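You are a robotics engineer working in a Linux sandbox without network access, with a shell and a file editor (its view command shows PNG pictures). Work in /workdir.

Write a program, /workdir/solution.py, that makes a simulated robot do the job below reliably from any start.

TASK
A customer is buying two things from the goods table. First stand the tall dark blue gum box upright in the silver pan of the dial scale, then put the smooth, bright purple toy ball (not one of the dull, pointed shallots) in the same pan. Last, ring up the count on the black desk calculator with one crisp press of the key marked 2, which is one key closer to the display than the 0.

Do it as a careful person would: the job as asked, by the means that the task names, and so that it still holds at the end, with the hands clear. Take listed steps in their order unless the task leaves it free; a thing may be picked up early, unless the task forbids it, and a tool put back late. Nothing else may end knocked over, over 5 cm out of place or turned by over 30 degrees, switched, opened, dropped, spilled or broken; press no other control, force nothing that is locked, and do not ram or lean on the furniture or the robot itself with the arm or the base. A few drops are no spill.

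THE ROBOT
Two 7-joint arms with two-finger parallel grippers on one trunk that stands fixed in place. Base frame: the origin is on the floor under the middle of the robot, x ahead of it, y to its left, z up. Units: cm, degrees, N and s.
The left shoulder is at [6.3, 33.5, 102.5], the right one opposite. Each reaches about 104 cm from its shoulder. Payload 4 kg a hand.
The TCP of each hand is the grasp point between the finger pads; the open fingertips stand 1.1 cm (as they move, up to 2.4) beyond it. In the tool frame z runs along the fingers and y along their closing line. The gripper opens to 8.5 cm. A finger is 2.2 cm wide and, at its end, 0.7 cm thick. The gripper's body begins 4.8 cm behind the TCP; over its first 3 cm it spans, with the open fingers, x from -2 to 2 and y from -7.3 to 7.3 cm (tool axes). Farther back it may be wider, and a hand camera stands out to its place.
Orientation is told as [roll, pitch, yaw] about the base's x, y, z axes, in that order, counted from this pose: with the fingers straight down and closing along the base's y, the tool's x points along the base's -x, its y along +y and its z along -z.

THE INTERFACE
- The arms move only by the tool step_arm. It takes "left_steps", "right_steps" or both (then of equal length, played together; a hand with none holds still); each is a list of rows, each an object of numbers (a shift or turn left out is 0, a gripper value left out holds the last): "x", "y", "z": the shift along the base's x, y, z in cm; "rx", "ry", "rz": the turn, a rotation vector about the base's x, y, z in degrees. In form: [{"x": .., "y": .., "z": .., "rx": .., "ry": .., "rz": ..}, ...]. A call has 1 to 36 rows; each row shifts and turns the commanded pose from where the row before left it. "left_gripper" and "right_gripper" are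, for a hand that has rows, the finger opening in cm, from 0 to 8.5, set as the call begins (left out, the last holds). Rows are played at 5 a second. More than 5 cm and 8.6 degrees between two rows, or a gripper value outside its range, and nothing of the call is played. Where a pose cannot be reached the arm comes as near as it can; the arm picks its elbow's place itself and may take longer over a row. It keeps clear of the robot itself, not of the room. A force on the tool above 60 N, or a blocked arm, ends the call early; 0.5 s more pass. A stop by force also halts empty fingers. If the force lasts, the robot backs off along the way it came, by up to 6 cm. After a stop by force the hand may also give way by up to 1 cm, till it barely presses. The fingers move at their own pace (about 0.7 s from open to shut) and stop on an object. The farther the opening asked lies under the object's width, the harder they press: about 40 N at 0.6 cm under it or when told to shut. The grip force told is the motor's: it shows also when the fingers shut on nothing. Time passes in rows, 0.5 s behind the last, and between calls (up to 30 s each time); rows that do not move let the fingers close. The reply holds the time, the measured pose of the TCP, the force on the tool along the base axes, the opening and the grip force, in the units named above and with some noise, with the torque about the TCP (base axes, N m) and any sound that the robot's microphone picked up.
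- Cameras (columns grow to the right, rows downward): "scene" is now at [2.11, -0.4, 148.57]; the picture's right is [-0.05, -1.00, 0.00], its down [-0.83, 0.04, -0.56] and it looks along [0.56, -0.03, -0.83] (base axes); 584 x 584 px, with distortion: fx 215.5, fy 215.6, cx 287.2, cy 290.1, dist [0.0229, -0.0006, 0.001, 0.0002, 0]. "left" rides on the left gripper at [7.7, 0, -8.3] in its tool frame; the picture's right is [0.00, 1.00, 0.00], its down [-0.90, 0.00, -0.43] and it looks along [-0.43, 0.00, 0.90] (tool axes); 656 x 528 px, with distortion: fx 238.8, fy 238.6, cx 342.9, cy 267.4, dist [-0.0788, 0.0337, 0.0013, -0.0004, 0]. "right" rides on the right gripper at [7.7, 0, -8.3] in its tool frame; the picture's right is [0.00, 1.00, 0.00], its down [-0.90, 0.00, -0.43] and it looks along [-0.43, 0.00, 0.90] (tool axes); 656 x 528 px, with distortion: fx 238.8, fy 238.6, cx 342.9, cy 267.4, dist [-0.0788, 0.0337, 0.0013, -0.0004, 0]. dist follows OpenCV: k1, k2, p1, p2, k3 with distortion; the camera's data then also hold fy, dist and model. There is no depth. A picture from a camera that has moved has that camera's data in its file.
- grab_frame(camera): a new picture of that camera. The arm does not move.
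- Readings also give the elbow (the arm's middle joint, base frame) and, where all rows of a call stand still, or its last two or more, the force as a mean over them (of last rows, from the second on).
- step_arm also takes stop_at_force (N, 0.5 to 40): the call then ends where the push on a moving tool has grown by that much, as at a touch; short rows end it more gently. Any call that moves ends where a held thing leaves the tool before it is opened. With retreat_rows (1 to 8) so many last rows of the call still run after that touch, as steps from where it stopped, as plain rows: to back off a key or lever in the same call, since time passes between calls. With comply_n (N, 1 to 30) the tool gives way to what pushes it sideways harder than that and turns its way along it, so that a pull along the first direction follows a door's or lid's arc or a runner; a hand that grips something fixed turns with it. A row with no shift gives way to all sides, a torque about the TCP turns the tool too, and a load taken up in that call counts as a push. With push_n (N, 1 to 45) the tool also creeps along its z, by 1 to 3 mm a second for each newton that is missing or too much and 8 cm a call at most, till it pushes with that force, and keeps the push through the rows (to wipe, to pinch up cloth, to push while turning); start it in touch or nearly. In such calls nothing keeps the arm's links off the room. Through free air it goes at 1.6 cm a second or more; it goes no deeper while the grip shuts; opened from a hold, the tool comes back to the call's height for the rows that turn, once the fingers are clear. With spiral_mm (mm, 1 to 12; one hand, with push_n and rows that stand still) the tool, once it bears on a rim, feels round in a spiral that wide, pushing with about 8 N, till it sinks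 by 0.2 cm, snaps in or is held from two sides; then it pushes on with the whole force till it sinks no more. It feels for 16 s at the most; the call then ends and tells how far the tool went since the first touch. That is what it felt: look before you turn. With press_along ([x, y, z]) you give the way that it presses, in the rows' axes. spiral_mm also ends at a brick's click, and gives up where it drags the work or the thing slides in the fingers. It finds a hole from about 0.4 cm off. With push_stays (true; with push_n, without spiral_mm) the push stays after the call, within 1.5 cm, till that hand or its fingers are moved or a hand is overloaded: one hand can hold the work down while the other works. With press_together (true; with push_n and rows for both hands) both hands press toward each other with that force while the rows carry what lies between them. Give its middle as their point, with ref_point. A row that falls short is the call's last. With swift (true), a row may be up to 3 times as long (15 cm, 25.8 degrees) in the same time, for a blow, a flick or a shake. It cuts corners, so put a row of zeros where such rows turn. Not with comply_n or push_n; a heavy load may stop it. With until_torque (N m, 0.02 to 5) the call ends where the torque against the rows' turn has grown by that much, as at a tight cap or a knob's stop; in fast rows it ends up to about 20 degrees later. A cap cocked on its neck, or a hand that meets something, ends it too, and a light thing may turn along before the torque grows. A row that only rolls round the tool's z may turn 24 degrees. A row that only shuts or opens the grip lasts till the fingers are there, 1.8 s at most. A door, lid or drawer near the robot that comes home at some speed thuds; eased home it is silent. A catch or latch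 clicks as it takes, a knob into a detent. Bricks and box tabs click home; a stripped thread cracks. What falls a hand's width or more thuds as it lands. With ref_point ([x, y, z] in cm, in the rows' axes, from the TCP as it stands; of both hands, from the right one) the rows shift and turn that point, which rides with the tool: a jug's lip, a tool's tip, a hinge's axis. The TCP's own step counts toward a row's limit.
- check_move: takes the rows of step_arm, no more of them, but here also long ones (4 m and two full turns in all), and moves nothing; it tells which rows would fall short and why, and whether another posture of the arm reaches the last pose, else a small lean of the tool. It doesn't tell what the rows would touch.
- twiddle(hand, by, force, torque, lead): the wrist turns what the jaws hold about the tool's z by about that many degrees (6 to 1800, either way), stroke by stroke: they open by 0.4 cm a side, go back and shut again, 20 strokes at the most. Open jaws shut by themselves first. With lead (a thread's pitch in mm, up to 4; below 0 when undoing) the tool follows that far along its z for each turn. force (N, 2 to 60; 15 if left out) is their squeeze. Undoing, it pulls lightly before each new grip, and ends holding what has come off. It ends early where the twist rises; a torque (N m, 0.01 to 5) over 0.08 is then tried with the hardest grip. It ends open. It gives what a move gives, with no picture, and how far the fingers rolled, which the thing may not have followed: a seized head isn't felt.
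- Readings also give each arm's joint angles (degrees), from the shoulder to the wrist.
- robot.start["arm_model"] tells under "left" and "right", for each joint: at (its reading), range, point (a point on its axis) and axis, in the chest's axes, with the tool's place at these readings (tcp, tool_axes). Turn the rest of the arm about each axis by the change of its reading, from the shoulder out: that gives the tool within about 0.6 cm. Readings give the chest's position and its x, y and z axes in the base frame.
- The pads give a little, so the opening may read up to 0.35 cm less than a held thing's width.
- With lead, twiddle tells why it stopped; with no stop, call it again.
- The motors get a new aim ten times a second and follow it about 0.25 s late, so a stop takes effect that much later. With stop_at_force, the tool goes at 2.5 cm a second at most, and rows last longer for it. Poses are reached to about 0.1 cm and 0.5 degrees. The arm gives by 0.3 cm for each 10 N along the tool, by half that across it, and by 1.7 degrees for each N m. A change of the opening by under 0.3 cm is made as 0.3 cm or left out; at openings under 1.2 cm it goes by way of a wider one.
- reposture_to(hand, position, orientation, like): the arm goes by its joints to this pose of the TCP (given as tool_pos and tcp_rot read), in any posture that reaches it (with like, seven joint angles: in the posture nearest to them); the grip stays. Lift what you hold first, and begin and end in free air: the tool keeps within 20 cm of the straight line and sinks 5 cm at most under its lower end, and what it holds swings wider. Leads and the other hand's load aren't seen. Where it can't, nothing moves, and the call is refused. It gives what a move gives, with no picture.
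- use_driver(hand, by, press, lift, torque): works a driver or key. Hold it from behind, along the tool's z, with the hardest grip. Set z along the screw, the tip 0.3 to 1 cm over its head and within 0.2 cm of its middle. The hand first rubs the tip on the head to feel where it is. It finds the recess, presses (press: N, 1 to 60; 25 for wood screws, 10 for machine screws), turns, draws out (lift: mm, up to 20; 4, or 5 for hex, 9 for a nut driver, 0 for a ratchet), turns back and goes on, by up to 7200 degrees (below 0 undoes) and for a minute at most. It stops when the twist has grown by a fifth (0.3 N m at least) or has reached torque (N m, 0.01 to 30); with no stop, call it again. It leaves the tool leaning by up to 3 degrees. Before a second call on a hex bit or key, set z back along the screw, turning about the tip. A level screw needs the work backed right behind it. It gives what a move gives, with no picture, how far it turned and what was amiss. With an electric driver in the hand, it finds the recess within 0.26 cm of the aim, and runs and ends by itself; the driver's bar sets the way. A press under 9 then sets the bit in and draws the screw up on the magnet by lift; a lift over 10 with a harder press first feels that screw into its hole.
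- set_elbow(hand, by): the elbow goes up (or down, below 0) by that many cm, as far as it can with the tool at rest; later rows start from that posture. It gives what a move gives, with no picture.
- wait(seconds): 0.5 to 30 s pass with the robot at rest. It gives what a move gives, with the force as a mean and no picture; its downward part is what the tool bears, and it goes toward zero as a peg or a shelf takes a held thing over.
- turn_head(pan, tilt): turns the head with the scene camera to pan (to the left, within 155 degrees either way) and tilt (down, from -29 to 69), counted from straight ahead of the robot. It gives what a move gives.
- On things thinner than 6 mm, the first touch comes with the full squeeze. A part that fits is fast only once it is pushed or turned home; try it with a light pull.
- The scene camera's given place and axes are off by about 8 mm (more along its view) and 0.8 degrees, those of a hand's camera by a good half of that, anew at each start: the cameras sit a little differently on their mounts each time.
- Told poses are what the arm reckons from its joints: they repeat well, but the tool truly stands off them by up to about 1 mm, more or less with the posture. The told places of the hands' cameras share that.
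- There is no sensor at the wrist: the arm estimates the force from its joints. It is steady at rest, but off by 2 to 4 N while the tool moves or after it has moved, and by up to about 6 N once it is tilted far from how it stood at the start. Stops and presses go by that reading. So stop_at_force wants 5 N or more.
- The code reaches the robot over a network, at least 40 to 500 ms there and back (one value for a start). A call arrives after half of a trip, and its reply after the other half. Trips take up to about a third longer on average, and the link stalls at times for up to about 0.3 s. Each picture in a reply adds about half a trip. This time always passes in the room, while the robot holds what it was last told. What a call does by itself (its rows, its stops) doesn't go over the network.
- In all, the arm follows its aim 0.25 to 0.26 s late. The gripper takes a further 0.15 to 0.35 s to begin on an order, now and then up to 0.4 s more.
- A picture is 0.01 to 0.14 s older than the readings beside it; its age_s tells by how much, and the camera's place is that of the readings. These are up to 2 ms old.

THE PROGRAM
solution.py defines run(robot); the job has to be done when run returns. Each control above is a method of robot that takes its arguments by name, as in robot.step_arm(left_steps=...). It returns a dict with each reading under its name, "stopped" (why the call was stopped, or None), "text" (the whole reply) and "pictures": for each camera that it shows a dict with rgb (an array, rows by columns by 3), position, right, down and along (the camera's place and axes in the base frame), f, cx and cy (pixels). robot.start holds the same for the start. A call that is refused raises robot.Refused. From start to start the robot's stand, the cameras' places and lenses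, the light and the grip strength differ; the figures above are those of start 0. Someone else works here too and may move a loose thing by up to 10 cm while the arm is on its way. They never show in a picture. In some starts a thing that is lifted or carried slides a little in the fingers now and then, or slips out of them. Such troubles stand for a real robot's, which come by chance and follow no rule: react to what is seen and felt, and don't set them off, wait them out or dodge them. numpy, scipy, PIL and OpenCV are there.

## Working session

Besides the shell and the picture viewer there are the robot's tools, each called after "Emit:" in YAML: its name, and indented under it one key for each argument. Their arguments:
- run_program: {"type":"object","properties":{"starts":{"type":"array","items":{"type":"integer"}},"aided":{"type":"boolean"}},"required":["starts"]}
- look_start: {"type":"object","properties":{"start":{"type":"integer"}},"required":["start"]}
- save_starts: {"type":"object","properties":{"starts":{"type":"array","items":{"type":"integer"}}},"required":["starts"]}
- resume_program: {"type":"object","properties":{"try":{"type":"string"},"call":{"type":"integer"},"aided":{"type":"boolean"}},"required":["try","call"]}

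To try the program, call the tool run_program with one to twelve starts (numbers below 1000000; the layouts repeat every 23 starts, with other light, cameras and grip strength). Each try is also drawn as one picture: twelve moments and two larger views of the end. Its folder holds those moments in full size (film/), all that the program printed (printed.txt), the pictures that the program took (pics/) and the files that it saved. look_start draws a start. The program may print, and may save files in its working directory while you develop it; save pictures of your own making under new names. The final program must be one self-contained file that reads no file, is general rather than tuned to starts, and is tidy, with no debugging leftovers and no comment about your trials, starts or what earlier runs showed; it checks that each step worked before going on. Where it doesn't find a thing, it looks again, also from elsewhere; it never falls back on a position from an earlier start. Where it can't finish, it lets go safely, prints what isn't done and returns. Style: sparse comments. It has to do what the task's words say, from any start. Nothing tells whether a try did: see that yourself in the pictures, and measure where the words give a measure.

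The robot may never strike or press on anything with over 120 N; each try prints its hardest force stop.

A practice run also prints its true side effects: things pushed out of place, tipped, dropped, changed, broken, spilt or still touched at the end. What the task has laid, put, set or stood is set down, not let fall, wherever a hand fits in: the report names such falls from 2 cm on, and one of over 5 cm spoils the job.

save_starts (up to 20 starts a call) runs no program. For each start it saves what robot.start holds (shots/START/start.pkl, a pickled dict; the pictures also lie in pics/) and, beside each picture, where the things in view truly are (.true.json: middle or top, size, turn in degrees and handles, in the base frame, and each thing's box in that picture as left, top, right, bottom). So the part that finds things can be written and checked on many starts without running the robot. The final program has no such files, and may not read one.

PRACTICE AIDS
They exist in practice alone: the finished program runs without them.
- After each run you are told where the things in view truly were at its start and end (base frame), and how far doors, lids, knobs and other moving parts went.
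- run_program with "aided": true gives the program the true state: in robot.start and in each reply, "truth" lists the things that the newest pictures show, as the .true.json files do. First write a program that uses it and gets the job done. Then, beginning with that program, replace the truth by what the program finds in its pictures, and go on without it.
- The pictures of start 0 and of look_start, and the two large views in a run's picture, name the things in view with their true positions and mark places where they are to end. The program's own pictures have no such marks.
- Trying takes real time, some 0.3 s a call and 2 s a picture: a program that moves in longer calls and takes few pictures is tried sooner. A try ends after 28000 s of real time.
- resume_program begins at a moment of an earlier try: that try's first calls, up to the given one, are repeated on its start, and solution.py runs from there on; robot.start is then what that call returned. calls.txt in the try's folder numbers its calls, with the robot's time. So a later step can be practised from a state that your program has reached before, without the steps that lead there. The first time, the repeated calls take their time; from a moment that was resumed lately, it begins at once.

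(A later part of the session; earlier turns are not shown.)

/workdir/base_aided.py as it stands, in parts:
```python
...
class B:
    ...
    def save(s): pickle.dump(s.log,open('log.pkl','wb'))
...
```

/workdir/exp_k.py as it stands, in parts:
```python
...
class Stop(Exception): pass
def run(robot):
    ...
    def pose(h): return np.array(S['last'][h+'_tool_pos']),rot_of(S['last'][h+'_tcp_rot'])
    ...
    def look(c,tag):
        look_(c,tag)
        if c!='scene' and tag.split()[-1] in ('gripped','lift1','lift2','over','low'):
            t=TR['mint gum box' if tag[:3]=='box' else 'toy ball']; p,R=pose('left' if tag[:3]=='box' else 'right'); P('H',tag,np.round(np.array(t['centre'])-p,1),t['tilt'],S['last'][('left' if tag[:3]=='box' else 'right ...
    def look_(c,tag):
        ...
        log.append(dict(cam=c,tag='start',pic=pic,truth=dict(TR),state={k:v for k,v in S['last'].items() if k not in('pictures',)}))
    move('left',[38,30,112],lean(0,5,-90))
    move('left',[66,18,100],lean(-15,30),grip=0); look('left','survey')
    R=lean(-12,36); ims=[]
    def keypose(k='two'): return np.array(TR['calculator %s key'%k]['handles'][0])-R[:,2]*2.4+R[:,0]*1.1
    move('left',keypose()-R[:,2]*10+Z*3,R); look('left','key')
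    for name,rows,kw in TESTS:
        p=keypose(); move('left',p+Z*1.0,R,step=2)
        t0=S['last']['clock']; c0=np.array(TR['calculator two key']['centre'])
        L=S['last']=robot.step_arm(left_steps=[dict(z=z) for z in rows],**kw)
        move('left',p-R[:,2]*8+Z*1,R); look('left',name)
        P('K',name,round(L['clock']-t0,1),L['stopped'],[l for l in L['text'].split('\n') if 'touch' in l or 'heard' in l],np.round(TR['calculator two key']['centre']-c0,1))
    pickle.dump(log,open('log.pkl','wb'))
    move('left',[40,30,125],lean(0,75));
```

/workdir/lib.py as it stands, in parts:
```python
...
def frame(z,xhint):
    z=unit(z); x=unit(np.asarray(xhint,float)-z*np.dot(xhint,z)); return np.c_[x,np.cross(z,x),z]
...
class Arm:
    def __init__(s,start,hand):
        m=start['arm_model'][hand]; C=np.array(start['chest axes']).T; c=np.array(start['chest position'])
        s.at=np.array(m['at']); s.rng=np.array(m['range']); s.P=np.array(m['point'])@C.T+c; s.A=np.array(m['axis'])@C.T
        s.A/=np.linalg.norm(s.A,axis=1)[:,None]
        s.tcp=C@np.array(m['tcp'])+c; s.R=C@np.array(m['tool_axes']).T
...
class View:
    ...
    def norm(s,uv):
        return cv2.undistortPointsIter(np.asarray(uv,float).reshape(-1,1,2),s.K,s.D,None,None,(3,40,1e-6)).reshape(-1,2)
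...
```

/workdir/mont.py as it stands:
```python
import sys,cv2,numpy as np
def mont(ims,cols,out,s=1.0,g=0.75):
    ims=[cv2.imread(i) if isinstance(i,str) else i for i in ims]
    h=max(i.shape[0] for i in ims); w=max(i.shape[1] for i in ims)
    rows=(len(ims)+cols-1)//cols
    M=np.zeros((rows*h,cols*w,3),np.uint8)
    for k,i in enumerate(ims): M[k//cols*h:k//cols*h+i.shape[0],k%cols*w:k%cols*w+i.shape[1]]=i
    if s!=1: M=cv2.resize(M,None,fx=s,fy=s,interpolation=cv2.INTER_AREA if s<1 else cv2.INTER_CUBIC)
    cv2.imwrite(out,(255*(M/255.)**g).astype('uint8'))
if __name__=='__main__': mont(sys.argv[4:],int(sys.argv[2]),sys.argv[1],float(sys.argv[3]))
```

View /workdir/v/a.png

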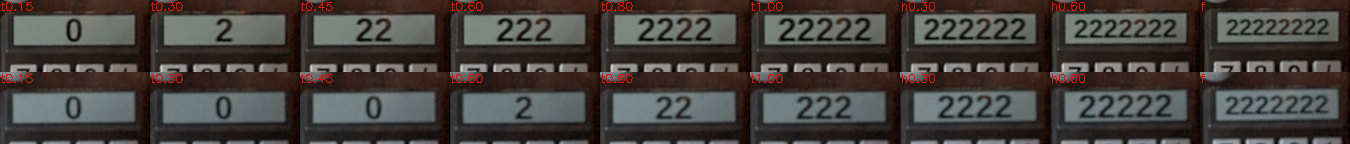

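```bash
cd /workdir && mkdir -p src && cat > src/p0.py <<'EOF'
"""Stand the gum box in the scale pan, lay the toy ball beside it, then press 2 on the calculator.

The hand cameras calibrate themselves on a survey of the table, which also gives a stereo map of
all that is in the way. Things are located by fitting their outlines to the pictures.
Units: cm, degrees and N, in the base frame.
"""
from functools import cached_property
from itertools import combinations, product
from typing import NamedTuple

import cv2
import numpy as np
from scipy.optimize import least_squares
from scipy.spatial import cKDTree
from scipy.spatial.transform import Rotation

BOX_HALF = np.array([4.25, 2.4, 8.25])
BALL_RADIUS = 1.7
KEY_PITCH = np.array([2.83, 2.89])
KEY_HALF = 1.22
DISPLAY_MIDDLE = np.array([1.41, 9.5, 0.0])  # from key 2; y runs toward the display
WORK_HEIGHTS = np.arange(45.0, 108.0, 0.5)

UP = np.array([0.0, 0.0, 1.0])
TOOL_DOWN = np.diag([-1.0, 1.0, -1.0])


class Unfinished(Exception):
    """The job cannot go on."""


# ---------------------------------------------------------------- geometry

class Pose(NamedTuple):
    """A place and its axes (as columns), or a batch of them."""
    place: np.ndarray
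    axes: np.ndarray

    def points(self, local):
        return self.place[..., None, :] + local @ np.swapaxes(self.axes, -1, -2)

    def local(self, points):
        return (points - self.place[..., None, :]) @ self.axes

    def shifted(self, by):
        return Pose(self.place + by, self.axes)

    def backed(self, by):
        return self.shifted(-by * self.axes[..., 2])

    def then(self, other):
        return Pose(self.place + other.place @ self.axes.T, self.axes @ other.axes)

    def inverse(self):
        return Pose(-self.place @ self.axes, self.axes.T)


def unit(vectors):
    return vectors / np.linalg.norm(vectors, axis=-1, keepdims=True)


def turn(rotation_vector):
    return Rotation.from_rotvec(rotation_vector, degrees=True).as_matrix()


def heading(azimuth):
    angle = np.radians(azimuth)
    return np.stack([np.cos(angle), np.sin(angle), np.zeros_like(angle)], -1)


def azimuth_of(vector):
    return np.degrees(np.arctan2(vector[1], vector[0]))


def leaning(azimuth, tilt, roll=180):
    """Tool axes with the fingers `tilt` off straight down toward `azimuth`; the camera is on top."""
    return turn(azimuth * UP) @ turn([0, -tilt, 0]) @ TOOL_DOWN @ turn(roll * UP)


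def nudged(pose, change):
    """The pose after shifts and turns (six numbers, or rows of them) in its own axes."""
    return pose.then(Pose(change[..., :3], turn(change[..., 3:])))


def fingertip_reach(opening):
    return np.sqrt(5.7 ** 2 - (opening / 2 - 0.6) ** 2) - 3.28


def gripper_spheres(opening):
    """Rows of x, y, z and radius in the tool frame."""
    tip, pad, knee = fingertip_reach(opening), opening / 2, 5.4 + 0.1 * opening
    quarter = [(0.8, pad + 0.33, tip - 0.33, 0.35), (0, pad + 0.33, tip - 0.33, 0.35),
               (0.5, pad + 0.62, tip - 1.3, 0.63), (0.5, pad + 0.65, tip - 2.6, 0.65),
               (0.75, pad + 2.2, tip - 4.3, 0.8), (1.2, pad + 0.9, tip - 4.2, 0.75),
               (0.6, (pad + 2.2 + knee) / 2, (tip - 11.5) / 2, 0.85), (0.6, knee, -7.2, 0.9), (0.6, 4.2, -7.8, 0.9),
               (1.3, (pad + 1.9) / 2, (tip - 11.8) / 2, 0.7), (1, 1, -6, 1.2), (0, 2, -8.3, 2.2)]
    return np.unique([(i * x, j * y, z, r) for x, y, z, r in quarter for i in (1, -1) for j in (1, -1)], axis=0)


def hand_spheres(opening):
    """The gripper with its camera and the wrist."""
    half = [(2.4, 0, -11.2, 1.6), (-2.4, 0, -11.2, 1.6), (0, 2.4, -11.2, 1.6), (-4.2, 0.7, -9, 1.25),
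            (-4.2, 0.7, -11, 1.25), (8.5, 0, -9.7, 2.0), (5.5, 0, -11.5, 0.9), (7, 1.1, -14.7, 1.6),
            (7, 3.2, -14.7, 1.6), (4.5, 2.7, -14.7, 1.6), (0, 0, -12.5, 4.0), (0, 0, -16, 4.1), (0, 0, -20, 4.2),
            (0, 0, -24, 4.6), (0, 0, -28, 5.0), (0, 0, -32, 5.5)]
    wrist = np.unique([(x, j * y, z, r) for x, y, z, r in half for j in (1, -1)], axis=0)
    return np.vstack([gripper_spheres(opening), wrist])


EOF
cat > src/p1.py <<'EOF'
# ---------------------------------------------------------------- pictures

def ramp(values, low, high):
    return np.clip((values - low) / (high - low), 0, 1)


def colour_field(rgb, name):
    """How well each pixel fits the named colour, from 0 to 1."""
    red, green, blue = cv2.split(rgb)
    total = red + green + blue + 15
    bluish = (blue - red) / total
    if name == "dark blue":
        return ramp(bluish, -0.12, 0.16) * ramp(bluish, 0.55, 0.42) * ramp(total, 520, 220)
    if name == "purple":
        purplish = (np.minimum(red, blue) - green) / total
        return ramp(purplish, 0.0, 0.15) * ramp(bluish, -0.08, 0.04) * ramp(bluish, 0.45, 0.3)
    if name == "green":
        return ramp((green - np.maximum(red, blue)) / total, 0.0, 0.07)
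    if name == "orange":
        return ramp(-bluish, 0.2, 0.4) * ramp((green - blue) / total, 0.05, 0.14)
    return np.log(total) / np.log(780)


class View:
    """An undistorted picture from a hand camera."""

    def __init__(self, hand, picture, tool, opening):
        self.hand, self.tool, self.opening = hand, tool, opening
        self.focal = np.array([picture["f"], picture.get("fy", picture["f"])])
        self.centre = np.array([picture["cx"], picture["cy"]])
        lens = np.array([[self.focal[0], 0, self.centre[0]], [0, self.focal[1], self.centre[1]], [0, 0, 1]])
        self.rgb = cv2.undistort(picture["rgb"], lens, np.array(picture.get("dist", np.zeros(5)), float))
        axes = np.column_stack([picture["right"], picture["down"], picture["along"]])
        self.told = Pose(np.array(picture["position"], float), Rotation.from_matrix(axes).as_matrix())
        self.correct(np.zeros(6))

    def correct(self, mount_error):
        self.pose = nudged(self.told, mount_error)
        self.fields = {}
        self.free = np.zeros(self.rgb.shape[:2], np.uint8)
        self.free[8:-8, 12:-12] = 1
        spheres = gripper_spheres(self.opening)
        centres = self.tool.points(spheres[:, :3])
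        radii = self.focal[0] * (spheres[:, 3] + 0.45) / self.pose.local(centres)[:, 2]
        for u, v, radius in zip(*self.project(centres), radii):
            cv2.circle(self.free, (int(u), int(v)), int(radius), 0, -1)
        self.free[int(self.centre[1] + 0.65 * self.focal[1]):] = 0

    def project(self, points):
        x, y, z = np.moveaxis((points - self.pose.place) @ self.pose.axes, -1, 0)
        z = np.maximum(z, 0.01)
        return self.centre[0] + self.focal[0] * x / z, self.centre[1] + self.focal[1] * y / z

    def sights(self, pixels):
        """Directions through pixels, in the camera's axes."""
        flat = (pixels - self.centre) / self.focal
        return np.concatenate([flat, np.ones_like(flat[..., :1])], -1)

    def rays(self, pixels):
        return self.sights(pixels) @ self.pose.axes.T

    def masked(self, image):
        image[self.free == 0] = np.nan
        return image

    def field(self, name):
        """A colour field, or the smoothed picture for "tone"; NaN where the gripper hides the scene."""
        if name not in self.fields:
            rgb = cv2.GaussianBlur(self.rgb.astype(np.float32), (0, 0), 0.9)
            self.fields[name] = self.masked(np.sqrt(rgb) if name == "tone" else np.float32(colour_field(rgb, name)))
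        return self.fields[name]

    def sample(self, name, points):
        """The field where points (rows by columns by 3) appear."""
        return read(self.field(name), *self.project(points))

    @cached_property
    def features(self):
        grey = cv2.cvtColor(self.rgb, cv2.COLOR_RGB2GRAY) / 255
        sift = cv2.SIFT_create(1200, contrastThreshold=0.015, enable_precise_upscale=True)
        keys, marks = sift.detectAndCompute(np.uint8(255 * grey ** 0.7), self.free)
        if len(keys) < 2:
            return np.zeros((2, 3)), np.zeros((2, 128))
        return self.sights(np.array([key.pt for key in keys])), np.sqrt(marks / marks.sum(1, keepdims=True))


def read(image, u, v):
    return cv2.remap(image, np.float32(u), np.float32(v), cv2.INTER_LINEAR, borderValue=(np.nan,) * 3)


def calibrate(views):
    """Each camera's mounting error: the one that makes the rays of matched features meet."""
    hands = sorted({view.hand for view in views})
    pairs = []
    for first, second in combinations(views, 2):
        likeness = first.features[1] @ second.features[1].T
        match = likeness.argmax(1)
        rival, best = np.partition(likeness, -2, axis=1)[:, -2:].T
        good = (likeness.argmax(0)[match] == np.arange(len(match))) & (1 - best < 0.6 * (1 - rival))
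        if good.sum() >= 8 and np.linalg.norm(first.told.place - second.told.place) > 5:
            pairs.append((first, first.features[0][good], second, second.features[0][match[good]]))
    if len(pairs) < len(views):
        raise Unfinished("the pictures have too little in common to calibrate the cameras")

    def misses(errors):
        poses = {view: nudged(view.told, errors.reshape(-1, 6)[hands.index(view.hand)]) for view in views}
        pixels = [0.4 * errors]
        for first, a, second, b in pairs:
            one, two = poses[first], poses[second]
            baseline = np.cross(np.eye(3), one.place - two.place)
            essential = one.axes.T @ baseline @ two.axes
            lines = np.hstack([(a @ essential)[:, :2], (b @ essential.T)[:, :2]])
            pixels.append(first.focal[0] * np.sum(a @ essential * b, 1) / np.linalg.norm(lines, axis=1))
        return np.concatenate(pixels)

    errors = np.zeros(6 * len(hands))
    for tolerance in (3.0, 1.0, 0.4):
        errors = least_squares(misses, errors, loss="cauchy", f_scale=tolerance).x
    return dict(zip(hands, errors.reshape(-1, 6)))


def edge_pixels(view, count=8000):
    tone = view.field("tone")
    across, down = (np.nan_to_num(np.abs(cv2.Sobel(tone, -1, *order)).sum(2)) for order in ((1, 0), (0, 1)))
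    strength = np.hypot(across, down) * cv2.erode(view.free, np.ones((9, 9), np.uint8))
    crest = [(strength >= np.roll(strength, 1, axis)) & (strength > np.roll(strength, -1, axis)) for axis in (1, 0)]
    rows, columns = np.nonzero(np.where(across > down, *crest))
    keep = (columns + rows // 2) % 2 == 0
    pixels = np.column_stack([columns, rows])[keep]
    pixels = pixels[unit(view.rays(pixels))[:, 2] < -0.3]
    return pixels[np.argsort(-strength[pixels[:, 1], pixels[:, 0]])[:count]]


def edge_points(view, others):
    """The view's edges in space: each at the height where its patch agrees best with the other views."""
    def normalised(patches):
        patches = patches.reshape(len(patches), -1)
        level = patches @ averaging
        patches = patches - np.tile(level, 9)
        return patches / np.sqrt(np.einsum("ij,ij->i", patches, patches) + 0.3)[:, None], level

    averaging = np.tile(np.eye(3, dtype=np.float32), (9, 1)) / 9
    pixels = edge_pixels(view)[:, None] + np.array(list(product((-2, 0, 2), repeat=2)))
    patch, level = normalised(view.field("tone")[pixels[..., 1], pixels[..., 0]])
    rays = view.rays(pixels)
    rays /= rays[..., 2:]
    agreement = np.zeros((len(others), len(WORK_HEIGHTS), len(pixels)), np.float32)
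    for other, scores in zip(others, agreement):
        origin = np.float32((view.pose.place - other.pose.place) @ other.pose.axes)[:, None, None]
        slope = np.float32(np.moveaxis(rays @ other.pose.axes, -1, 0)).copy()
        (fx, fy), (cx, cy) = np.float32(other.focal), np.float32(other.centre)
        for k, height in enumerate(WORK_HEIGHTS):
            x, y, z = origin + slope * np.float32(height - view.pose.place[2])
            z = np.maximum(z, 0.01)
            seen, seen_level = normalised(read(other.field("tone"), cx + fx * x / z, cy + fy * y / z))
            scores[k] = np.einsum("ij,ij->i", patch, seen) - 0.05 * np.abs(level - seen_level).sum(1)
    scores = np.sort(np.nan_to_num(agreement, copy=False), axis=0)[-3:].mean(0)
    peak = np.clip(scores.argmax(0), 1, len(WORK_HEIGHTS) - 2)
    below, best, above = (scores[peak + k, np.arange(len(peak))] for k in (-1, 0, 1))
    heights = WORK_HEIGHTS[peak] + 0.25 * (above - below) / np.maximum(2 * best - above - below, 1e-6)
    rival = np.where(np.abs(WORK_HEIGHTS[:, None] - heights) > 2.5, scores, 0).max(0)
    sure = (best > 0.7) & (best > rival + 0.05) & (best >= np.maximum(below, above))
    return (view.pose.place + rays[:, 4] * (heights - view.pose.place[2])[:, None])[sure]


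def point_cloud(views):
    """Edge points of the scene that at least two views bear out."""
    def neighbours(view):
        others = [other for other in views if np.linalg.norm(other.pose.place - view.pose.place) > 3]
        return sorted(others, key=lambda other: np.linalg.norm(other.pose.place - view.pose.place))[:5]

    clouds = [edge_points(view, neighbours(view)) for view in views]
    points = np.vstack(clouds)
    witnesses = sum(np.isfinite(cKDTree(cloud).query(points, distance_upper_bound=0.8)[0]) for cloud in clouds)
    points = points[witnesses >= 2]
    return points[cKDTree(points).query_ball_point(points, 1.2, return_length=True) >= 5]


EOF
cat > src/p2.py <<'EOF'
# ---------------------------------------------------------------- things

def contrast(view, colour, edges, outward, margin):
    """How much more of the colour lies just inside the edge points than just outside."""
    steps = [view.sample(colour, edges - outward * m) - view.sample(colour, edges + outward * m)
             for m in (margin, margin / 2)]
    return np.nan_to_num((steps[0] + steps[1]) / 2)


class Thing:
    """A known shape. `score` tells how well a batch of poses fits one view."""
    name = colour = None
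    spot = np.zeros(3)  # a point of that colour, in the thing's own axes
    yaws = (0,)
    spread = (0.7, 0.7, 0.7, 0, 0, 0)
    enough = 0.3

    def __init__(self):
        self.pose = None
        self.random = np.random.default_rng(0)

    def score(self, view, poses, margin):
        raise NotImplementedError

    def rate(self, views, poses, margin):
        scores = np.sort([self.score(view, poses, margin) for view in views], axis=0)
        return scores[len(views) // 3:].mean(0)

    def fit(self, views, guess, spread, rounds=12, count=200):
        """Cross-entropy search around a guess, from coarse to fine. Gives the pose and its rating."""
        mean, scatter = np.zeros(6), np.diag(np.array(spread, float))
        for margin in np.geomspace(np.clip(max(spread[:3]), 0.4, 1.6), 0.2, rounds):
            changes = mean + self.random.standard_normal((count, len(scatter))) @ scatter
            elite = changes[np.argsort(-self.rate(views, nudged(guess, changes), margin))[:count // 8]]
            mean = elite.mean(0)
            scatter = np.vstack([1.1 * (elite - mean) / np.sqrt(len(elite)), 0.35 * scatter[:len(elite)]])
        return nudged(guess, mean), self.rate(views, nudged(guess, mean[None]), 0.4)[0]

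    def find(self, views):
        """Searches along the rays of the colour's blobs. Tells whether the thing was found."""
        spots = colour_spots(views, self.colour)
        guesses, ratings = [], []
        for yaw in self.yaws if len(spots) else ():
            axes = turn(yaw * UP)
            places = spots - axes @ self.spot
            guesses += [Pose(place, axes) for place in places]
            ratings += list(self.rate(views, Pose(places, np.tile(axes, (len(places), 1, 1))), 1.2))
        fits = [self.fit(views, guesses[k], self.spread) for k in np.argsort(ratings)[::-1][:3]]
        return self.adopt(*max(fits, key=lambda fit: fit[1], default=(None, 0)))

    def follow(self, views, spread):
        return self.adopt(*self.fit(views, self.pose, spread))

    def adopt(self, pose, rating):
        if rating >= self.enough:
            self.pose = pose
        return rating >= self.enough


def colour_spots(views, colour):
    """Places that have the colour in a good share of the views."""
    places = [np.zeros((0, 3))]
    for view in views:
        mask = cv2.morphologyEx(np.uint8(view.field(colour) > 0.7), cv2.MORPH_OPEN, np.ones((3, 3), np.uint8))
        _, _, stats, middles = cv2.connectedComponentsWithStats(mask)
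        for ray in view.rays(middles[1 + np.argsort(-stats[1:, cv2.CC_STAT_AREA])[:12]]):
            if ray[2] < -0.2:
                places.append(view.pose.place + np.outer(WORK_HEIGHTS - view.pose.place[2], ray / ray[2]))
    places = thinned(np.vstack(places), 0.8)
    if not len(places):
        return places
    votes = np.mean([view.sample(colour, places[:, None])[:, 0] > 0.5 for view in views], axis=0)
    best = np.argsort(-votes)[:1500]
    return places[best[votes[best] >= 0.3]]


def thinned(points, cell):
    return points[np.unique(np.floor(points / cell).astype(int), axis=0, return_index=True)[1]]


def box_edges():
    """Points along a box's twelve edges, with each one's direction and its two faces' normals."""
    rows = []
    for axis, one, two in product(range(3), (1, -1), (1, -1)):
        along, first, second = np.roll(np.eye(3), -axis, axis=0) * [[1], [one], [two]]
        for share in np.linspace(-0.85, 0.85, 4 + int(BOX_HALF[axis] / 2)):
            rows.append(((along * share + first + second) * BOX_HALF, along, first, second))
    return np.moveaxis(np.array(rows), 1, 0)


class Box(Thing):
    name, colour = "gum box", "dark blue"
    yaws = range(0, 180, 30)
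    spread = (1.5, 1.5, 2.0, 0, 0, 15)
    enough = 0.2
    points, along, first, second = box_edges()

    def score(self, view, poses, margin):
        sight = unit(self.points - poses.local(view.pose.place[None]))
        outline = np.sum(sight * self.first, -1) * np.sum(sight * self.second, -1) < 0
        outward = unit(np.cross(self.along, sight))
        outward *= np.sign(np.sum(outward * (self.first + self.second), -1, keepdims=True))
        steps = contrast(view, self.colour, poses.points(self.points), outward @ np.swapaxes(poses.axes, 1, 2), margin)
        return np.sum(steps * outline, 1) / np.maximum(outline.sum(1), 1)

    def distance(self, points):
        beyond = np.abs((points - self.pose.place) @ self.pose.axes) - BOX_HALF
        return np.linalg.norm(np.maximum(beyond, 0), axis=-1) + np.minimum(beyond.max(-1), 0)

    def tilt(self):
        return np.degrees(np.arccos(min(self.pose.axes[2, 2], 1.0)))


class Ball(Thing):
    name, colour = "toy ball", "purple"
    enough = 0.35

    def score(self, view, poses, margin):
        sight = poses.place - view.pose.place
        across = unit(np.cross(sight, view.pose.axes[:, 0]))
        ring = heading(np.arange(0, 360, 12))[:, :2] @ np.stack([across, unit(np.cross(sight, across))], 1)
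        radius = BALL_RADIUS / np.sqrt(np.maximum(1 - BALL_RADIUS ** 2 / np.sum(sight ** 2, 1), 0.1))
        return contrast(view, self.colour, poses.place[:, None] + ring * radius[:, None, None], ring, margin).mean(1)


def key_place(column, row):
    """From key 2: columns count to the right, rows toward the display."""
    return np.array([*(KEY_PITCH * (column, row)), 0.0])


class Keypad(Thing):
    """Its pose is the top of key 2. The row below holds the orange C, the 0 and the green equals key."""
    name, colour = "calculator", "green"
    spot = key_place(1, -1)
    yaws = range(0, 360, 10)
    spread = (0.4, 0.4, 0.5, 0, 0, 4)
    enough = 0.2
    sides = heading(np.arange(0, 360, 90))
    outward = np.tile(sides, (16, 1))
    borders = np.repeat([key_place(*key) for key in product(range(-1, 3), repeat=2)], 4, axis=0) + KEY_HALF * outward

    def score(self, view, poses, margin):
        green, orange = (view.sample(colour, poses.points(key_place(column, -1) + 0.7 * self.sides)).mean(1)
                         for colour, column in (("green", 1), ("orange", -1)))
        marks = np.nan_to_num(green) * np.nan_to_num(orange, nan=0.5)
        outward = self.outward @ np.swapaxes(poses.axes, 1, 2)
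        grid = contrast(view, "light", poses.points(self.borders), outward, 0.25).mean(1)
        return np.sqrt(np.minimum(marks, 0.5)) * (0.2 + 12 * grid)

    def digits(self, view):
        """The dark marks on the display, each scaled to one size; None if it is hidden."""
        down, right = np.mgrid[1.0:-1.0:-0.05, -4.4:4.4:0.05]
        light = view.sample("light", self.pose.points(DISPLAY_MIDDLE + np.stack([right, down, 0 * down], -1)))
        if np.isnan(light).any():
            return None
        ink = np.uint8(light < np.median(light) - 0.5 * (np.median(light) - np.percentile(light, 1)))
        _, labels, stats, _ = cv2.connectedComponentsWithStats(ink)
        return [cv2.resize(np.float32(labels[y:y + h, x:x + w] == k), (12, 20), interpolation=cv2.INTER_AREA)
                for k, (x, y, w, h, _) in enumerate(stats) if k and h > 18 and w > 7]


class Pan(Thing):
    """Its pose is the middle of the rim."""
    name = "scale pan"
    enough = 0.3
    radius = depth = None
    ring = heading(np.arange(0, 360, 5))

    def score(self, view, poses, margin):
        steps = contrast(view, "tone", poses.place[:, None] + self.radius * self.ring, self.ring, margin)
        return np.minimum(np.linalg.norm(steps, axis=-1) / 2, 1).mean(1)

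    def find_in(self, cloud):
        """The most complete level ring of a pan's size that has a floor a little below it."""
        best = 0.45
        for height in WORK_HEIGHTS:
            layer = thinned(cloud[np.abs(cloud[:, 2] - height) < 0.6], 0.5)
            for middle, radius in circles(layer[:, :2], self.random) if len(layer) > 40 else ():
                away = np.linalg.norm(cloud[:, :2] - middle, axis=1)
                rim = cloud[(np.abs(away - radius) < 0.4) & (np.abs(cloud[:, 2] - height) < 0.6)]
                floor = cloud[(away < 0.4 * radius) & (np.abs(height - 5 - cloud[:, 2]) < 3), 2]
                share = len(np.unique(azimuth_of((rim[:, :2] - middle).T) // 5)) / 72
                if share > best and len(floor) > 15:
                    best = share
                    x, y, self.radius = least_squares(
                        lambda c: np.linalg.norm(rim[:, :2] - c[:2], axis=1) - c[2], [*middle, radius]).x
                    self.pose = Pose(np.array([x, y, np.median(rim[:, 2])]), np.eye(3))
                    self.depth = self.pose.place[2] - np.median(floor)
        return self.pose is not None

    def floor(self):
        return self.pose.place - self.depth * UP

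    def distance(self, points):
        """To the bowl, and to the scale's column under it."""
        offset = points - self.pose.place
        flat = np.stack([np.hypot(offset[..., 0], offset[..., 1]), offset[..., 2]], -1)
        profile = np.array([(0, -1), (0.5, -1), (0.69, -0.78), (0.83, -0.42), (0.93, 0), (1.03, 0)])
        profile = np.vstack([profile * (self.radius, self.depth), [(0.5 * self.radius, -60)]])
        gaps = []
        for start, end in [*zip(profile[:5], profile[1:6]), (profile[1], profile[6])]:
            share = np.clip((flat - start) @ (end - start) / np.sum((end - start) ** 2), 0, 1)
            gaps.append(np.linalg.norm(flat - start - share[..., None] * (end - start), axis=-1))
        return np.min(gaps, axis=0)


def circles(points, random, sizes=(9.0, 14.5)):
    """The few circles through random triples of points that meet the most points."""
    triples = points[random.integers(len(points), size=(3000, 3))]
    chords = triples[:, 1:] - triples[:, :1]
    usable = np.abs(np.linalg.det(chords)) > 10
    reach = np.linalg.solve(chords[usable], np.sum(chords[usable] ** 2, -1, keepdims=True) / 2)[..., 0]
    radii = np.linalg.norm(reach, axis=1)
    sized = (radii > sizes[0]) & (radii < sizes[1])
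    middles, radii = (triples[usable, 0] + reach)[sized], radii[sized]
    met = np.sum(np.abs(np.linalg.norm(points - middles[:, None], axis=-1) - radii[:, None]) < 0.3, axis=1)
    return [(middles[k], radii[k]) for k in np.argsort(-met)[:3]]


EOF
cat > tp.py <<'EOF'
import pickle,glob,time,sys,os
exec(''.join(open('src/p%d.py'%k).read() for k in range(3)))
np.set_printoptions(suppress=True,linewidth=200,precision=2)
RUNS=sorted(glob.glob('runs/011_*')+glob.glob('runs/012_*'),key=lambda s:int(s.split('start')[1]))
def tool_of(st,h): return Pose(np.array(st[h+'_tool_pos']),Rotation.from_euler('xyz',st[h+'_tcp_rot'],degrees=True).as_matrix()@TOOL_DOWN)
def load(run,cal=True):
    L=[e for e in pickle.load(open(run+'/log.pkl','rb')) if e['cam']!='scene']
    for e in L:
        e['pic']['rgb']=cv2.imdecode(e['pic']['rgb'],1); h=e['cam']; e['v']=View(h,e['pic'],tool_of(e['state'],h),e['state'][h+'_grip_width'])
    if cal:
        x=pickle.load(open(cal if isinstance(cal,str) else run+'/cal2.pkl','rb'))
        for e in L: e['v'].correct(x[e['cam']])
    return L
def tag(L,*t): return [e['v'] for e in L if e['tag'] in t]
def tframe(L):
    t=L[0]['truth']['scale pan']; return Pose(np.r_[t['centre'][:2],0],turn((t['yaw']+88)*UP))
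def tru(e,n): return np.array(e['truth'][n]['centre'])
if __name__=='__main__':
  for run in RUNS[int(sys.argv[1])::2]:
    L=load(run,False); t=time.time(); x=calibrate(tag(L,'start','survey')); t1=time.time()
    pickle.dump(x,open(run+'/cal2.pkl','wb')); old=pickle.load(open(run+'/cal.pkl','rb'))
    for e in L: e['v'].correct(x[e['cam']])
    C=point_cloud(tag(L,'survey')); np.save(run+'/cloud.npy',C); t2=time.time()
    p=Pan(); ok=p.find_in(C)
    print(run[9:],'%.1f %.1f %.1f'%(t1-t,t2-t1,time.time()-t2),len(C),np.abs(np.r_[x['left']-old['left'],x['right']-old['right']]).max().round(2),ok and (p.pose.place-tframe(L).place,round(p.radius,2),round(p.floor()[2],2)),flush=True)
EOF
export OMP_NUM_THREADS=1 OPENBLAS_NUM_THREADS=1; (python tp.py 0 & python tp.py 1; wait) 2>&1 | sed 's/array//g; s/np.float64//g; s/  */ /g'
```

```text
start4 4.2 24.0 1.0 27837 0.03 (([ 0.03, 0.02, 92.2 ]), (11.86), (87.5))
start0 3.9 25.6 1.1 30018 0.03 (([ 0.04, -0.07, 92.26]), (11.84), (87.55))
start9 3.5 24.2 1.0 29249 0.06 (([ 0.02, -0.09, 92.15]), (11.85), (87.5))
start8 3.7 23.2 1.2 29376 0.04 (([-0.06, -0.15, 92.03]), (11.88), (87.36))
start13 3.8 25.9 1.2 25855 0.04 (([-0.01, -0.23, 91.93]), (11.88), (87.19))
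start10 4.5 25.5 1.0 27251 0.03 (([-0.19, -0.12, 92.28]), (11.86), (87.54))
start15 3.5 25.2 1.1 24889 0.02 (([-0.01, 0.06, 91.85]), (11.91), (87.07))
start14 3.8 24.7 1.2 27800 0.04 (([-0.18, -0.11, 92.1 ]), (11.85), (87.39))
start17 3.4 24.9 1.2 25771 0.04 (([ 0.15, -0.1 , 91.95]), (11.87), (87.28))
start16 3.6 24.6 1.2 27992 0.03 (([ 0.13, -0.04, 91.78]), (11.91), (87.01))
start19 4.2 26.4 1.1 29682 0.05 (([-0.13, -0.14, 92.31]), (11.85), (87.58))
start18 3.8 25.5 1.0 28712 0.03 (([ 0.08, -0.21, 92.22]), (11.86), (87.53))
start21 4.2 23.8 1.0 28110 0.07 (([-0.1 , -0.09, 92.06]), (11.86), (87.4))
start20 4.7 24.5 1.0 29016 0.03 (([ 0.05, -0.34, 91.98]), (11.85), (87.43))
```

```bash
cd /workdir && ls src && cat > tq.py <<'EOF'
exec(open('tp.py').read().split("if __name__")[0])
def yawerr(th,e,n,off,mod): return round(float((azimuth_of(th.pose.axes[:,0])-e['truth'][n]['yaw']-off+mod/2)%mod-mod/2),1)
class Spy:
    def adopt(s,p,r): s.r=round(float(r),2); return Thing.adopt(s,p,r)
class B(Spy,Box): pass
class A(Spy,Ball): pass
class K(Spy,Keypad): pass
class Pn(Spy,Pan): pass
np.set_printoptions(precision=1)
if __name__=='__main__':
  for run in RUNS[int(sys.argv[1])::2]:
    L=load(run); vs=tag(L,'survey'); e=[e for e in L if e['tag']=='survey'][-1]; o=[run[14:]]
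    for T,n,dz in ((B,'mint gum box',0),(A,'toy ball',0),(K,'calculator two key',0.3)):
        th=T(); t=time.time(); ok=th.find(vs); o+=['|',th.r,'%.0fs'%(time.time()-t)]
        if ok: o+=[th.pose.place-tru(e,n)-dz*UP]+([yawerr(th,e,n,90,180)] if T is B else [])
    print(*o,flush=True)
EOF
export OMP_NUM_THREADS=1 OPENBLAS_NUM_THREADS=1; (python tq.py 0 & python tq.py 1; wait) 2>&1 | sed 's/array//g; s/np.float64//g; s/  */ /g' | tail -30
```

```text
p0.py
p1.py
p2.py
0 | 0.33 6s [-28.3 -7. -5. ] 14.5 | 0.63 1s [-0.3 -0.1 0.9] | 0.53 2s [-0.1 0. -0. ]
4 | 0.28 7s [-27.9 -8.5 -4.3] 31.3 | 0.7 1s [-0.3 -0. 0.8] | 0.5 2s [-0.2 0.1 0.1]
8 | 0.3 5s [-29. -4.3 -1.3] 2.6 | 0.52 1s [-0.4 -0.1 1.1] | 0.45 2s [-0. -0.2 -0.5]
9 | 0.34 5s [-28.8 -4.7 -6.2] 18.5 | 0.72 1s [-0.4 -0.1 0.8] | 0.56 1s [-0.2 -0. -0.2]
10 | 0.3 5s [-29.1 -4.6 -4.4] 10.5 | 0.5 1s [-0.4 -0.1 1. ] | 0.65 2s [-0.2 -0. 0. ]
13 | 0.29 5s [-27.6 -9.7 -4.6] 32.6 | 0.7 0s [-0.2 -0.3 0.5] | 0.6 1s [ 0.1 -0.1 -0.5]
14 | 0.28 5s [-28.6 -6.9 -6.1] 36.7 | 0.58 1s [-0.5 -0.2 1.1] | 0.49 1s [-0.2 -0.1 -0.2]
15 | 0.34 5s [-0.3 0.3 -0.1] 1.7 | 0.43 1s [-0.6 0.2 0.4] | 0.52 1s [-0.1 0.2 -0.5]
16 | 0.31 5s [-28.7 -4.9 -6.6] 14.9 | 0.6 1s [-0.2 0. 0.4] | 0.75 1s [ 0.1 0.1 -0.5]
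17 | 0.28 5s [-27.7 -9. -3.8] 3.8 | 0.65 1s [-0.3 -0.2 0.5] | 0.46 2s [ 0.1 -0. -0.4]
19 | 0.28 5s [-29. -5.2 -4.6] 17.7 | 0.46 1s [-0.4 -0.3 1. ] | 0.56 2s [-0.2 -0.1 -0.1]
18 | 0.27 5s [-28.7 -5. -6.1] 11.4 | 0.5 1s [-0.3 -0.2 1.1] | 0.58 2s [-0. -0.1 -0.2]
20 | 0.31 5s [-28.8 -4.4 -6.1] 21.7 | 0.59 1s [-0.4 -0.2 0.9] | 0.51 1s [-0. -0.1 -0.5]
21 | 0.27 5s [-29.3 -3.1 -6.3] 68.7 | 0.46 1s [-0.5 -0. 0.8] | 0.6 2s [-0.2 0. -0.2]
```

```bash
cd /workdir && cat > tr.py <<'EOF'
exec(open('tp.py').read().split("if __name__")[0])
from mont import mont
ims=[]
for run in ('runs/012_start0','runs/012_start17'):
    L=load(run); e=L[3]
    for v in [tag(L,'survey')[k] for k in (3,6,7,8,9)]+tag(L,'box high'):
        u,w=v.project(tru(L[0],'mint gum box')); u,w=int(u),int(w)
        c=lambda im: cv2.warpAffine(im,np.array([[1.5,0,120-1.5*u],[0,1.5,100-1.5*w]]),(240,200))
        f=np.nan_to_num(v.field('dark blue'),nan=0.3); ims.append(np.vstack([c(v.rgb[:,:,::-1].copy()),c(cv2.cvtColor(np.uint8(255*f**1.33),cv2.COLOR_GRAY2BGR))]))
mont(ims,6,'v/a.png',1,0.75)
for run in RUNS[::2]:
    L=load(run); T=tframe(L); S={'box':[],'cup':[],'ball':[]}
    for v in tag(L,'survey')[3:]:
        for n,P in (('box',T.points(np.array([[-6.6+x,19+y,78] for x in (-3,-2,2,3) for y in (-1,0,1)]))),('cup',T.points(np.array([[-21.7+x,-5.2+y,71] for x in (-2.5,0,2.5) for y in (-2.5,0,2.5)]))),('ball',T.points(np.array([[-14+x,-8.2+y,63.2] for x in (-.8,0,.8) for y in (-.8,0,.8)])))):
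            S[n]+=list(v.sample('tone',P[None])[0]**2)
    o=[]
    for n,c in S.items():
        c=np.array(c); c=c[~np.isnan(c[:,0])]; t=c.sum(1)+15; o+=[n,np.median(c,0).astype(int),np.percentile((c[:,2]-c[:,0])/t,[15,50,85])]
    print(run[14:],*o)
EOF
python tr.py | sed 's/  */ /g'
```

```text
0 box [34 42 53] [-0.05 0.13 0.16] cup [ 3 3 30] [0.19 0.43 0.55] ball [56 23 66] [-0.7 0.12 0.16]
8 box [33 40 51] [-0. 0.13 0.17] cup [ 4 6 36] [0.29 0.41 0.57] ball [65 35 92] [-0.52 0.13 0.18]
10 box [36 43 58] [0.12 0.15 0.17] cup [ 5 5 29] [-0.08 0.37 0.54] ball [58 19 53] [-0.58 -0.01 0.15]
14 box [33 44 57] [-0.08 0.18 0.22] cup [ 5 5 30] [0.21 0.38 0.57] ball [61 29 77] [-0.56 0.11 0.19]
16 box [33 40 51] [0. 0.14 0.17] cup [ 3 3 28] [0.28 0.47 0.56] ball [60 31 69] [-0.6 0.1 0.16]
18 box [34 39 51] [-0.05 0.14 0.17] cup [ 3 4 30] [0.27 0.43 0.58] ball [64 31 76] [-0.56 0.13 0.17]
20 box [38 43 57] [0. 0.14 0.17] cup [ 5 5 38] [0.17 0.44 0.56] ball [ 65 40 110] [-0.34 0.12 0.17]
```

View /workdir/v/a.png

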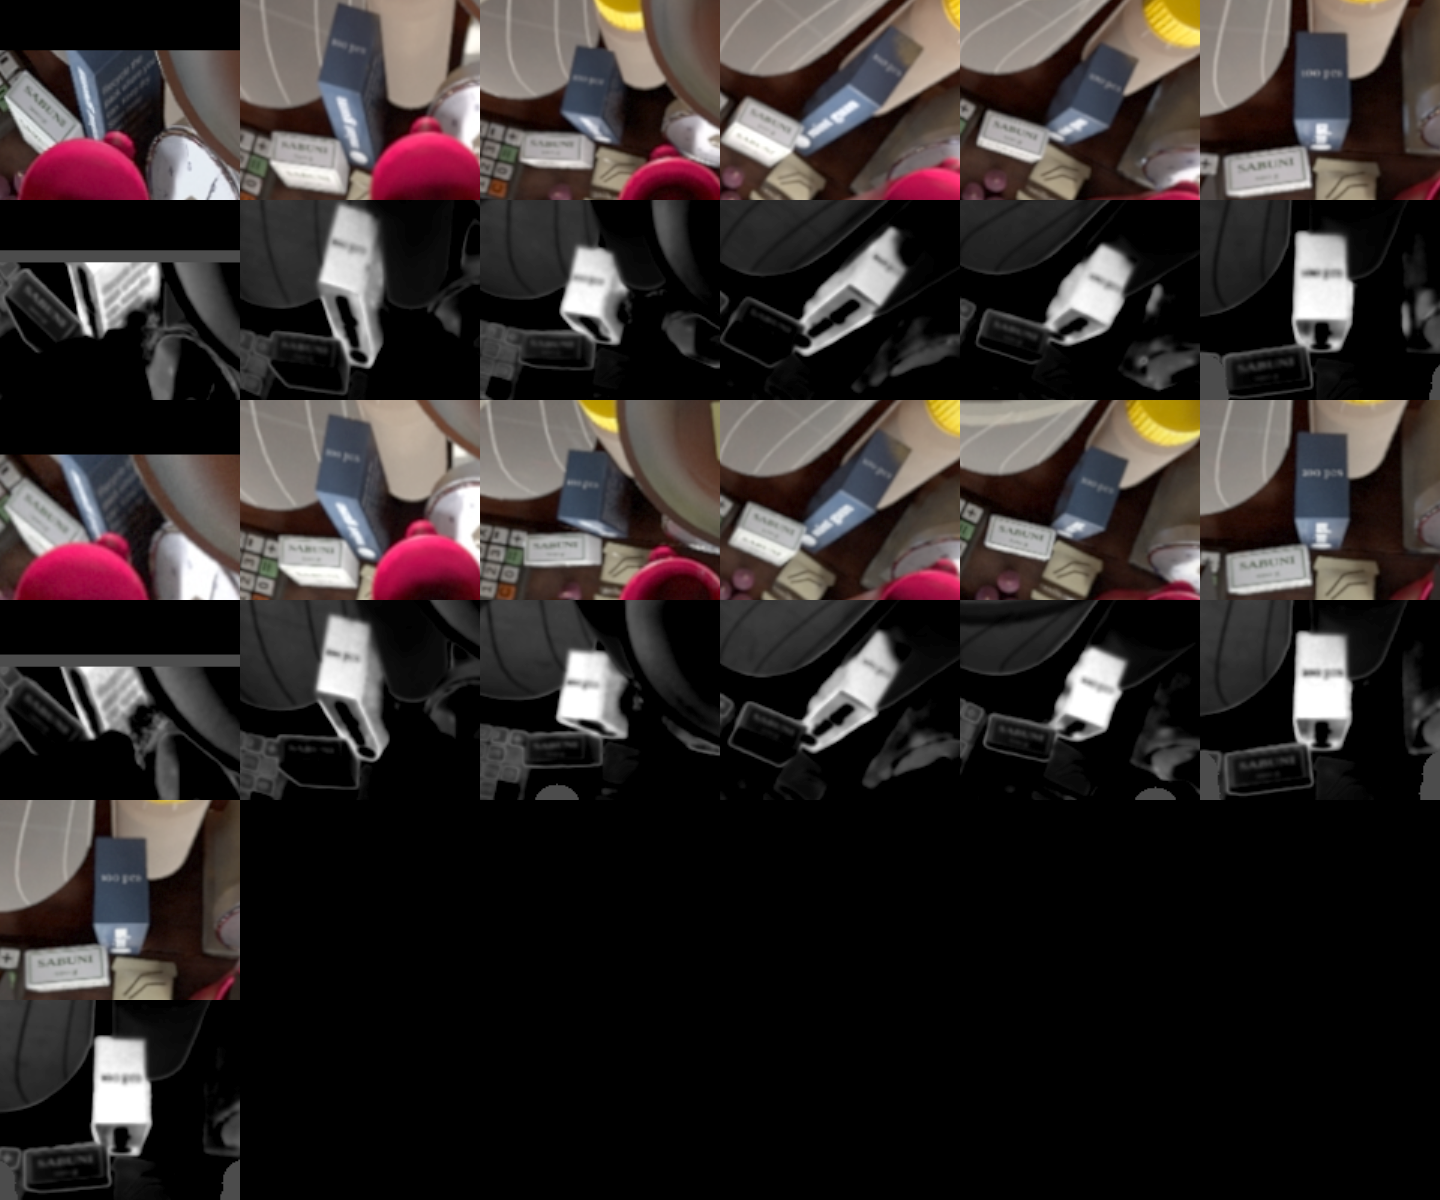

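```bash
cd /workdir && python - <<'EOF'
s=open('src/p1.py').read()
s=s.replace("return ramp(bluish, -0.12, 0.16) * ramp(bluish, 0.55, 0.42) * ramp(total, 520, 220)","return ramp(bluish, -0.12, 0.16) * ramp((red + 2) / (blue + 2), 0.22, 0.42) * ramp(total, 520, 220)")
s=s.replace("""        purplish = (np.minimum(red, blue) - green) / total
        return ramp(purplish, 0.0, 0.15) * ramp(bluish, -0.08, 0.04) * ramp(bluish, 0.45, 0.3)""","""        purplish = (np.minimum(red, blue) - green) / (total + 100)
        return ramp(purplish, 0.0, 0.11) * ramp(bluish, -0.08, 0.08) * ramp(bluish, 0.45, 0.3)""")
open('src/p1.py','w').write(s)
s=open('src/p2.py').read()
s=s.replace("""        scores = np.sort([self.score(view, poses, margin) for view in views], axis=0)
        return scores[len(views) // 3:].mean(0)""","""        return np.sort([self.score(view, poses, margin) for view in views], axis=0)[-4:].mean(0)""")
s=s.replace("""    votes = np.mean([view.sample(colour, places[:, None])[:, 0] > 0.5 for view in views], axis=0)
    best = np.argsort(-votes)[:1500]
    return places[best[votes[best] >= 0.3]]""","""    votes = np.sum([view.sample(colour, places[:, None])[:, 0] > 0.5 for view in views], axis=0)
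    return places[votes >= min(3, len(views))][:4000]""")
s=s.replace('"""Places that have the colour in a good share of the views."""','"""Places that have the colour in several views."""')
s=s.replace("""        return contrast(view, self.colour, poses.place[:, None] + ring * radius[:, None, None], ring, margin).mean(1)""","""        pixel = np.linalg.norm(sight, axis=1) / view.focal[0]
        outlines = [poses.place[:, None] + ring * (radius + bleed * pixel)[:, None, None] for bleed in (0, 0.5, 1)]
        return np.max([contrast(view, self.colour, outline, ring, margin).mean(1) for outline in outlines], axis=0)""")
open('src/p2.py','w').write(s)
EOF
export OMP_NUM_THREADS=1 OPENBLAS_NUM_THREADS=1; (python tq.py 0 & python tq.py 1; wait) 2>&1 | sed 's/array//g; s/np.float64//g; s/  */ /g' | tail -30
```

```text
4 | 0.4 10s [-0.4 0.3 0.4] 2.0 | 0.82 1s [-0.2 0.1 0.3] | 0.54 1s [-0.2 0.1 0.1]
0 | 0.34 12s [-28.4 -7.2 -0.7] -9.6 | 0.73 1s [-0.2 -0.1 0.5] | 0.58 2s [-0.1 0. -0. ]
9 | 0.39 11s [-28.5 -4.6 -4.5] -35.2 | 0.8 1s [-0.4 -0. 0.5] | 0.59 2s [-0.2 -0. -0.2]
8 | 0.36 11s [-28.9 -4.3 -0.8] -8.7 | 0.78 1s [-0.3 -0.1 0.3] | 0.48 1s [ 0. -0.1 -0.6]
13 | 0.43 9s [-0.1 0. -0. ] 1.3 | 0.84 1s [-0.1 -0.2 0. ] | 0.74 1s [ 0.1 -0.1 -0.5]
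10 | 0.36 12s [-29.1 -4.6 -4.6] 10.7 | 0.77 2s [-0.4 -0. 0.4] | 0.68 2s [-0.2 -0. -0. ]
15 | 0.42 10s [-0.3 0.3 -0.1] 1.7 | 0.73 1s [-0.3 0.1 0.1] | 0.65 2s [-0.1 0.2 -0.4]
14 | 0.41 10s [-0.5 0.2 0.5] 4.9 | 0.83 1s [-0.4 -0.1 0.6] | 0.53 1s [-0.2 -0.1 -0.2]
17 | 0.36 10s [-27.6 -9.2 -5.5] -24.4 | 0.78 1s [-0.2 -0.2 0.2] | 0.52 2s [ 0.1 -0.1 -0.4]
16 | 0.42 10s [-0.1 0.3 -0.2] 0.5 | 0.78 1s [-0.2 0.1 -0. ] | 0.86 2s [ 0.1 0.1 -0.5]
19 | 0.32 11s [-0.1 0.1 -0.7] -3.7 | 0.78 1s [-0.4 -0.2 0.4] | 0.65 2s [-0.2 -0.1 -0.1]
18 | 0.41 10s [-0.2 0.1 0.4] 1.9 | 0.8 1s [-0.1 -0.2 0.3] | 0.65 1s [-0.1 -0.1 -0.1]
21 | 0.39 10s [-0.5 0.3 0.5] 2.1 | 0.76 1s [-0.4 0. 0.4] | 0.65 1s [-0.2 0. -0.1]
20 | 0.35 11s [-0.4 0.1 0.2] 1.6 | 0.81 1s [-0.3 -0.2 0.3] | 0.53 1s [-0. -0.2 -0.4]
```

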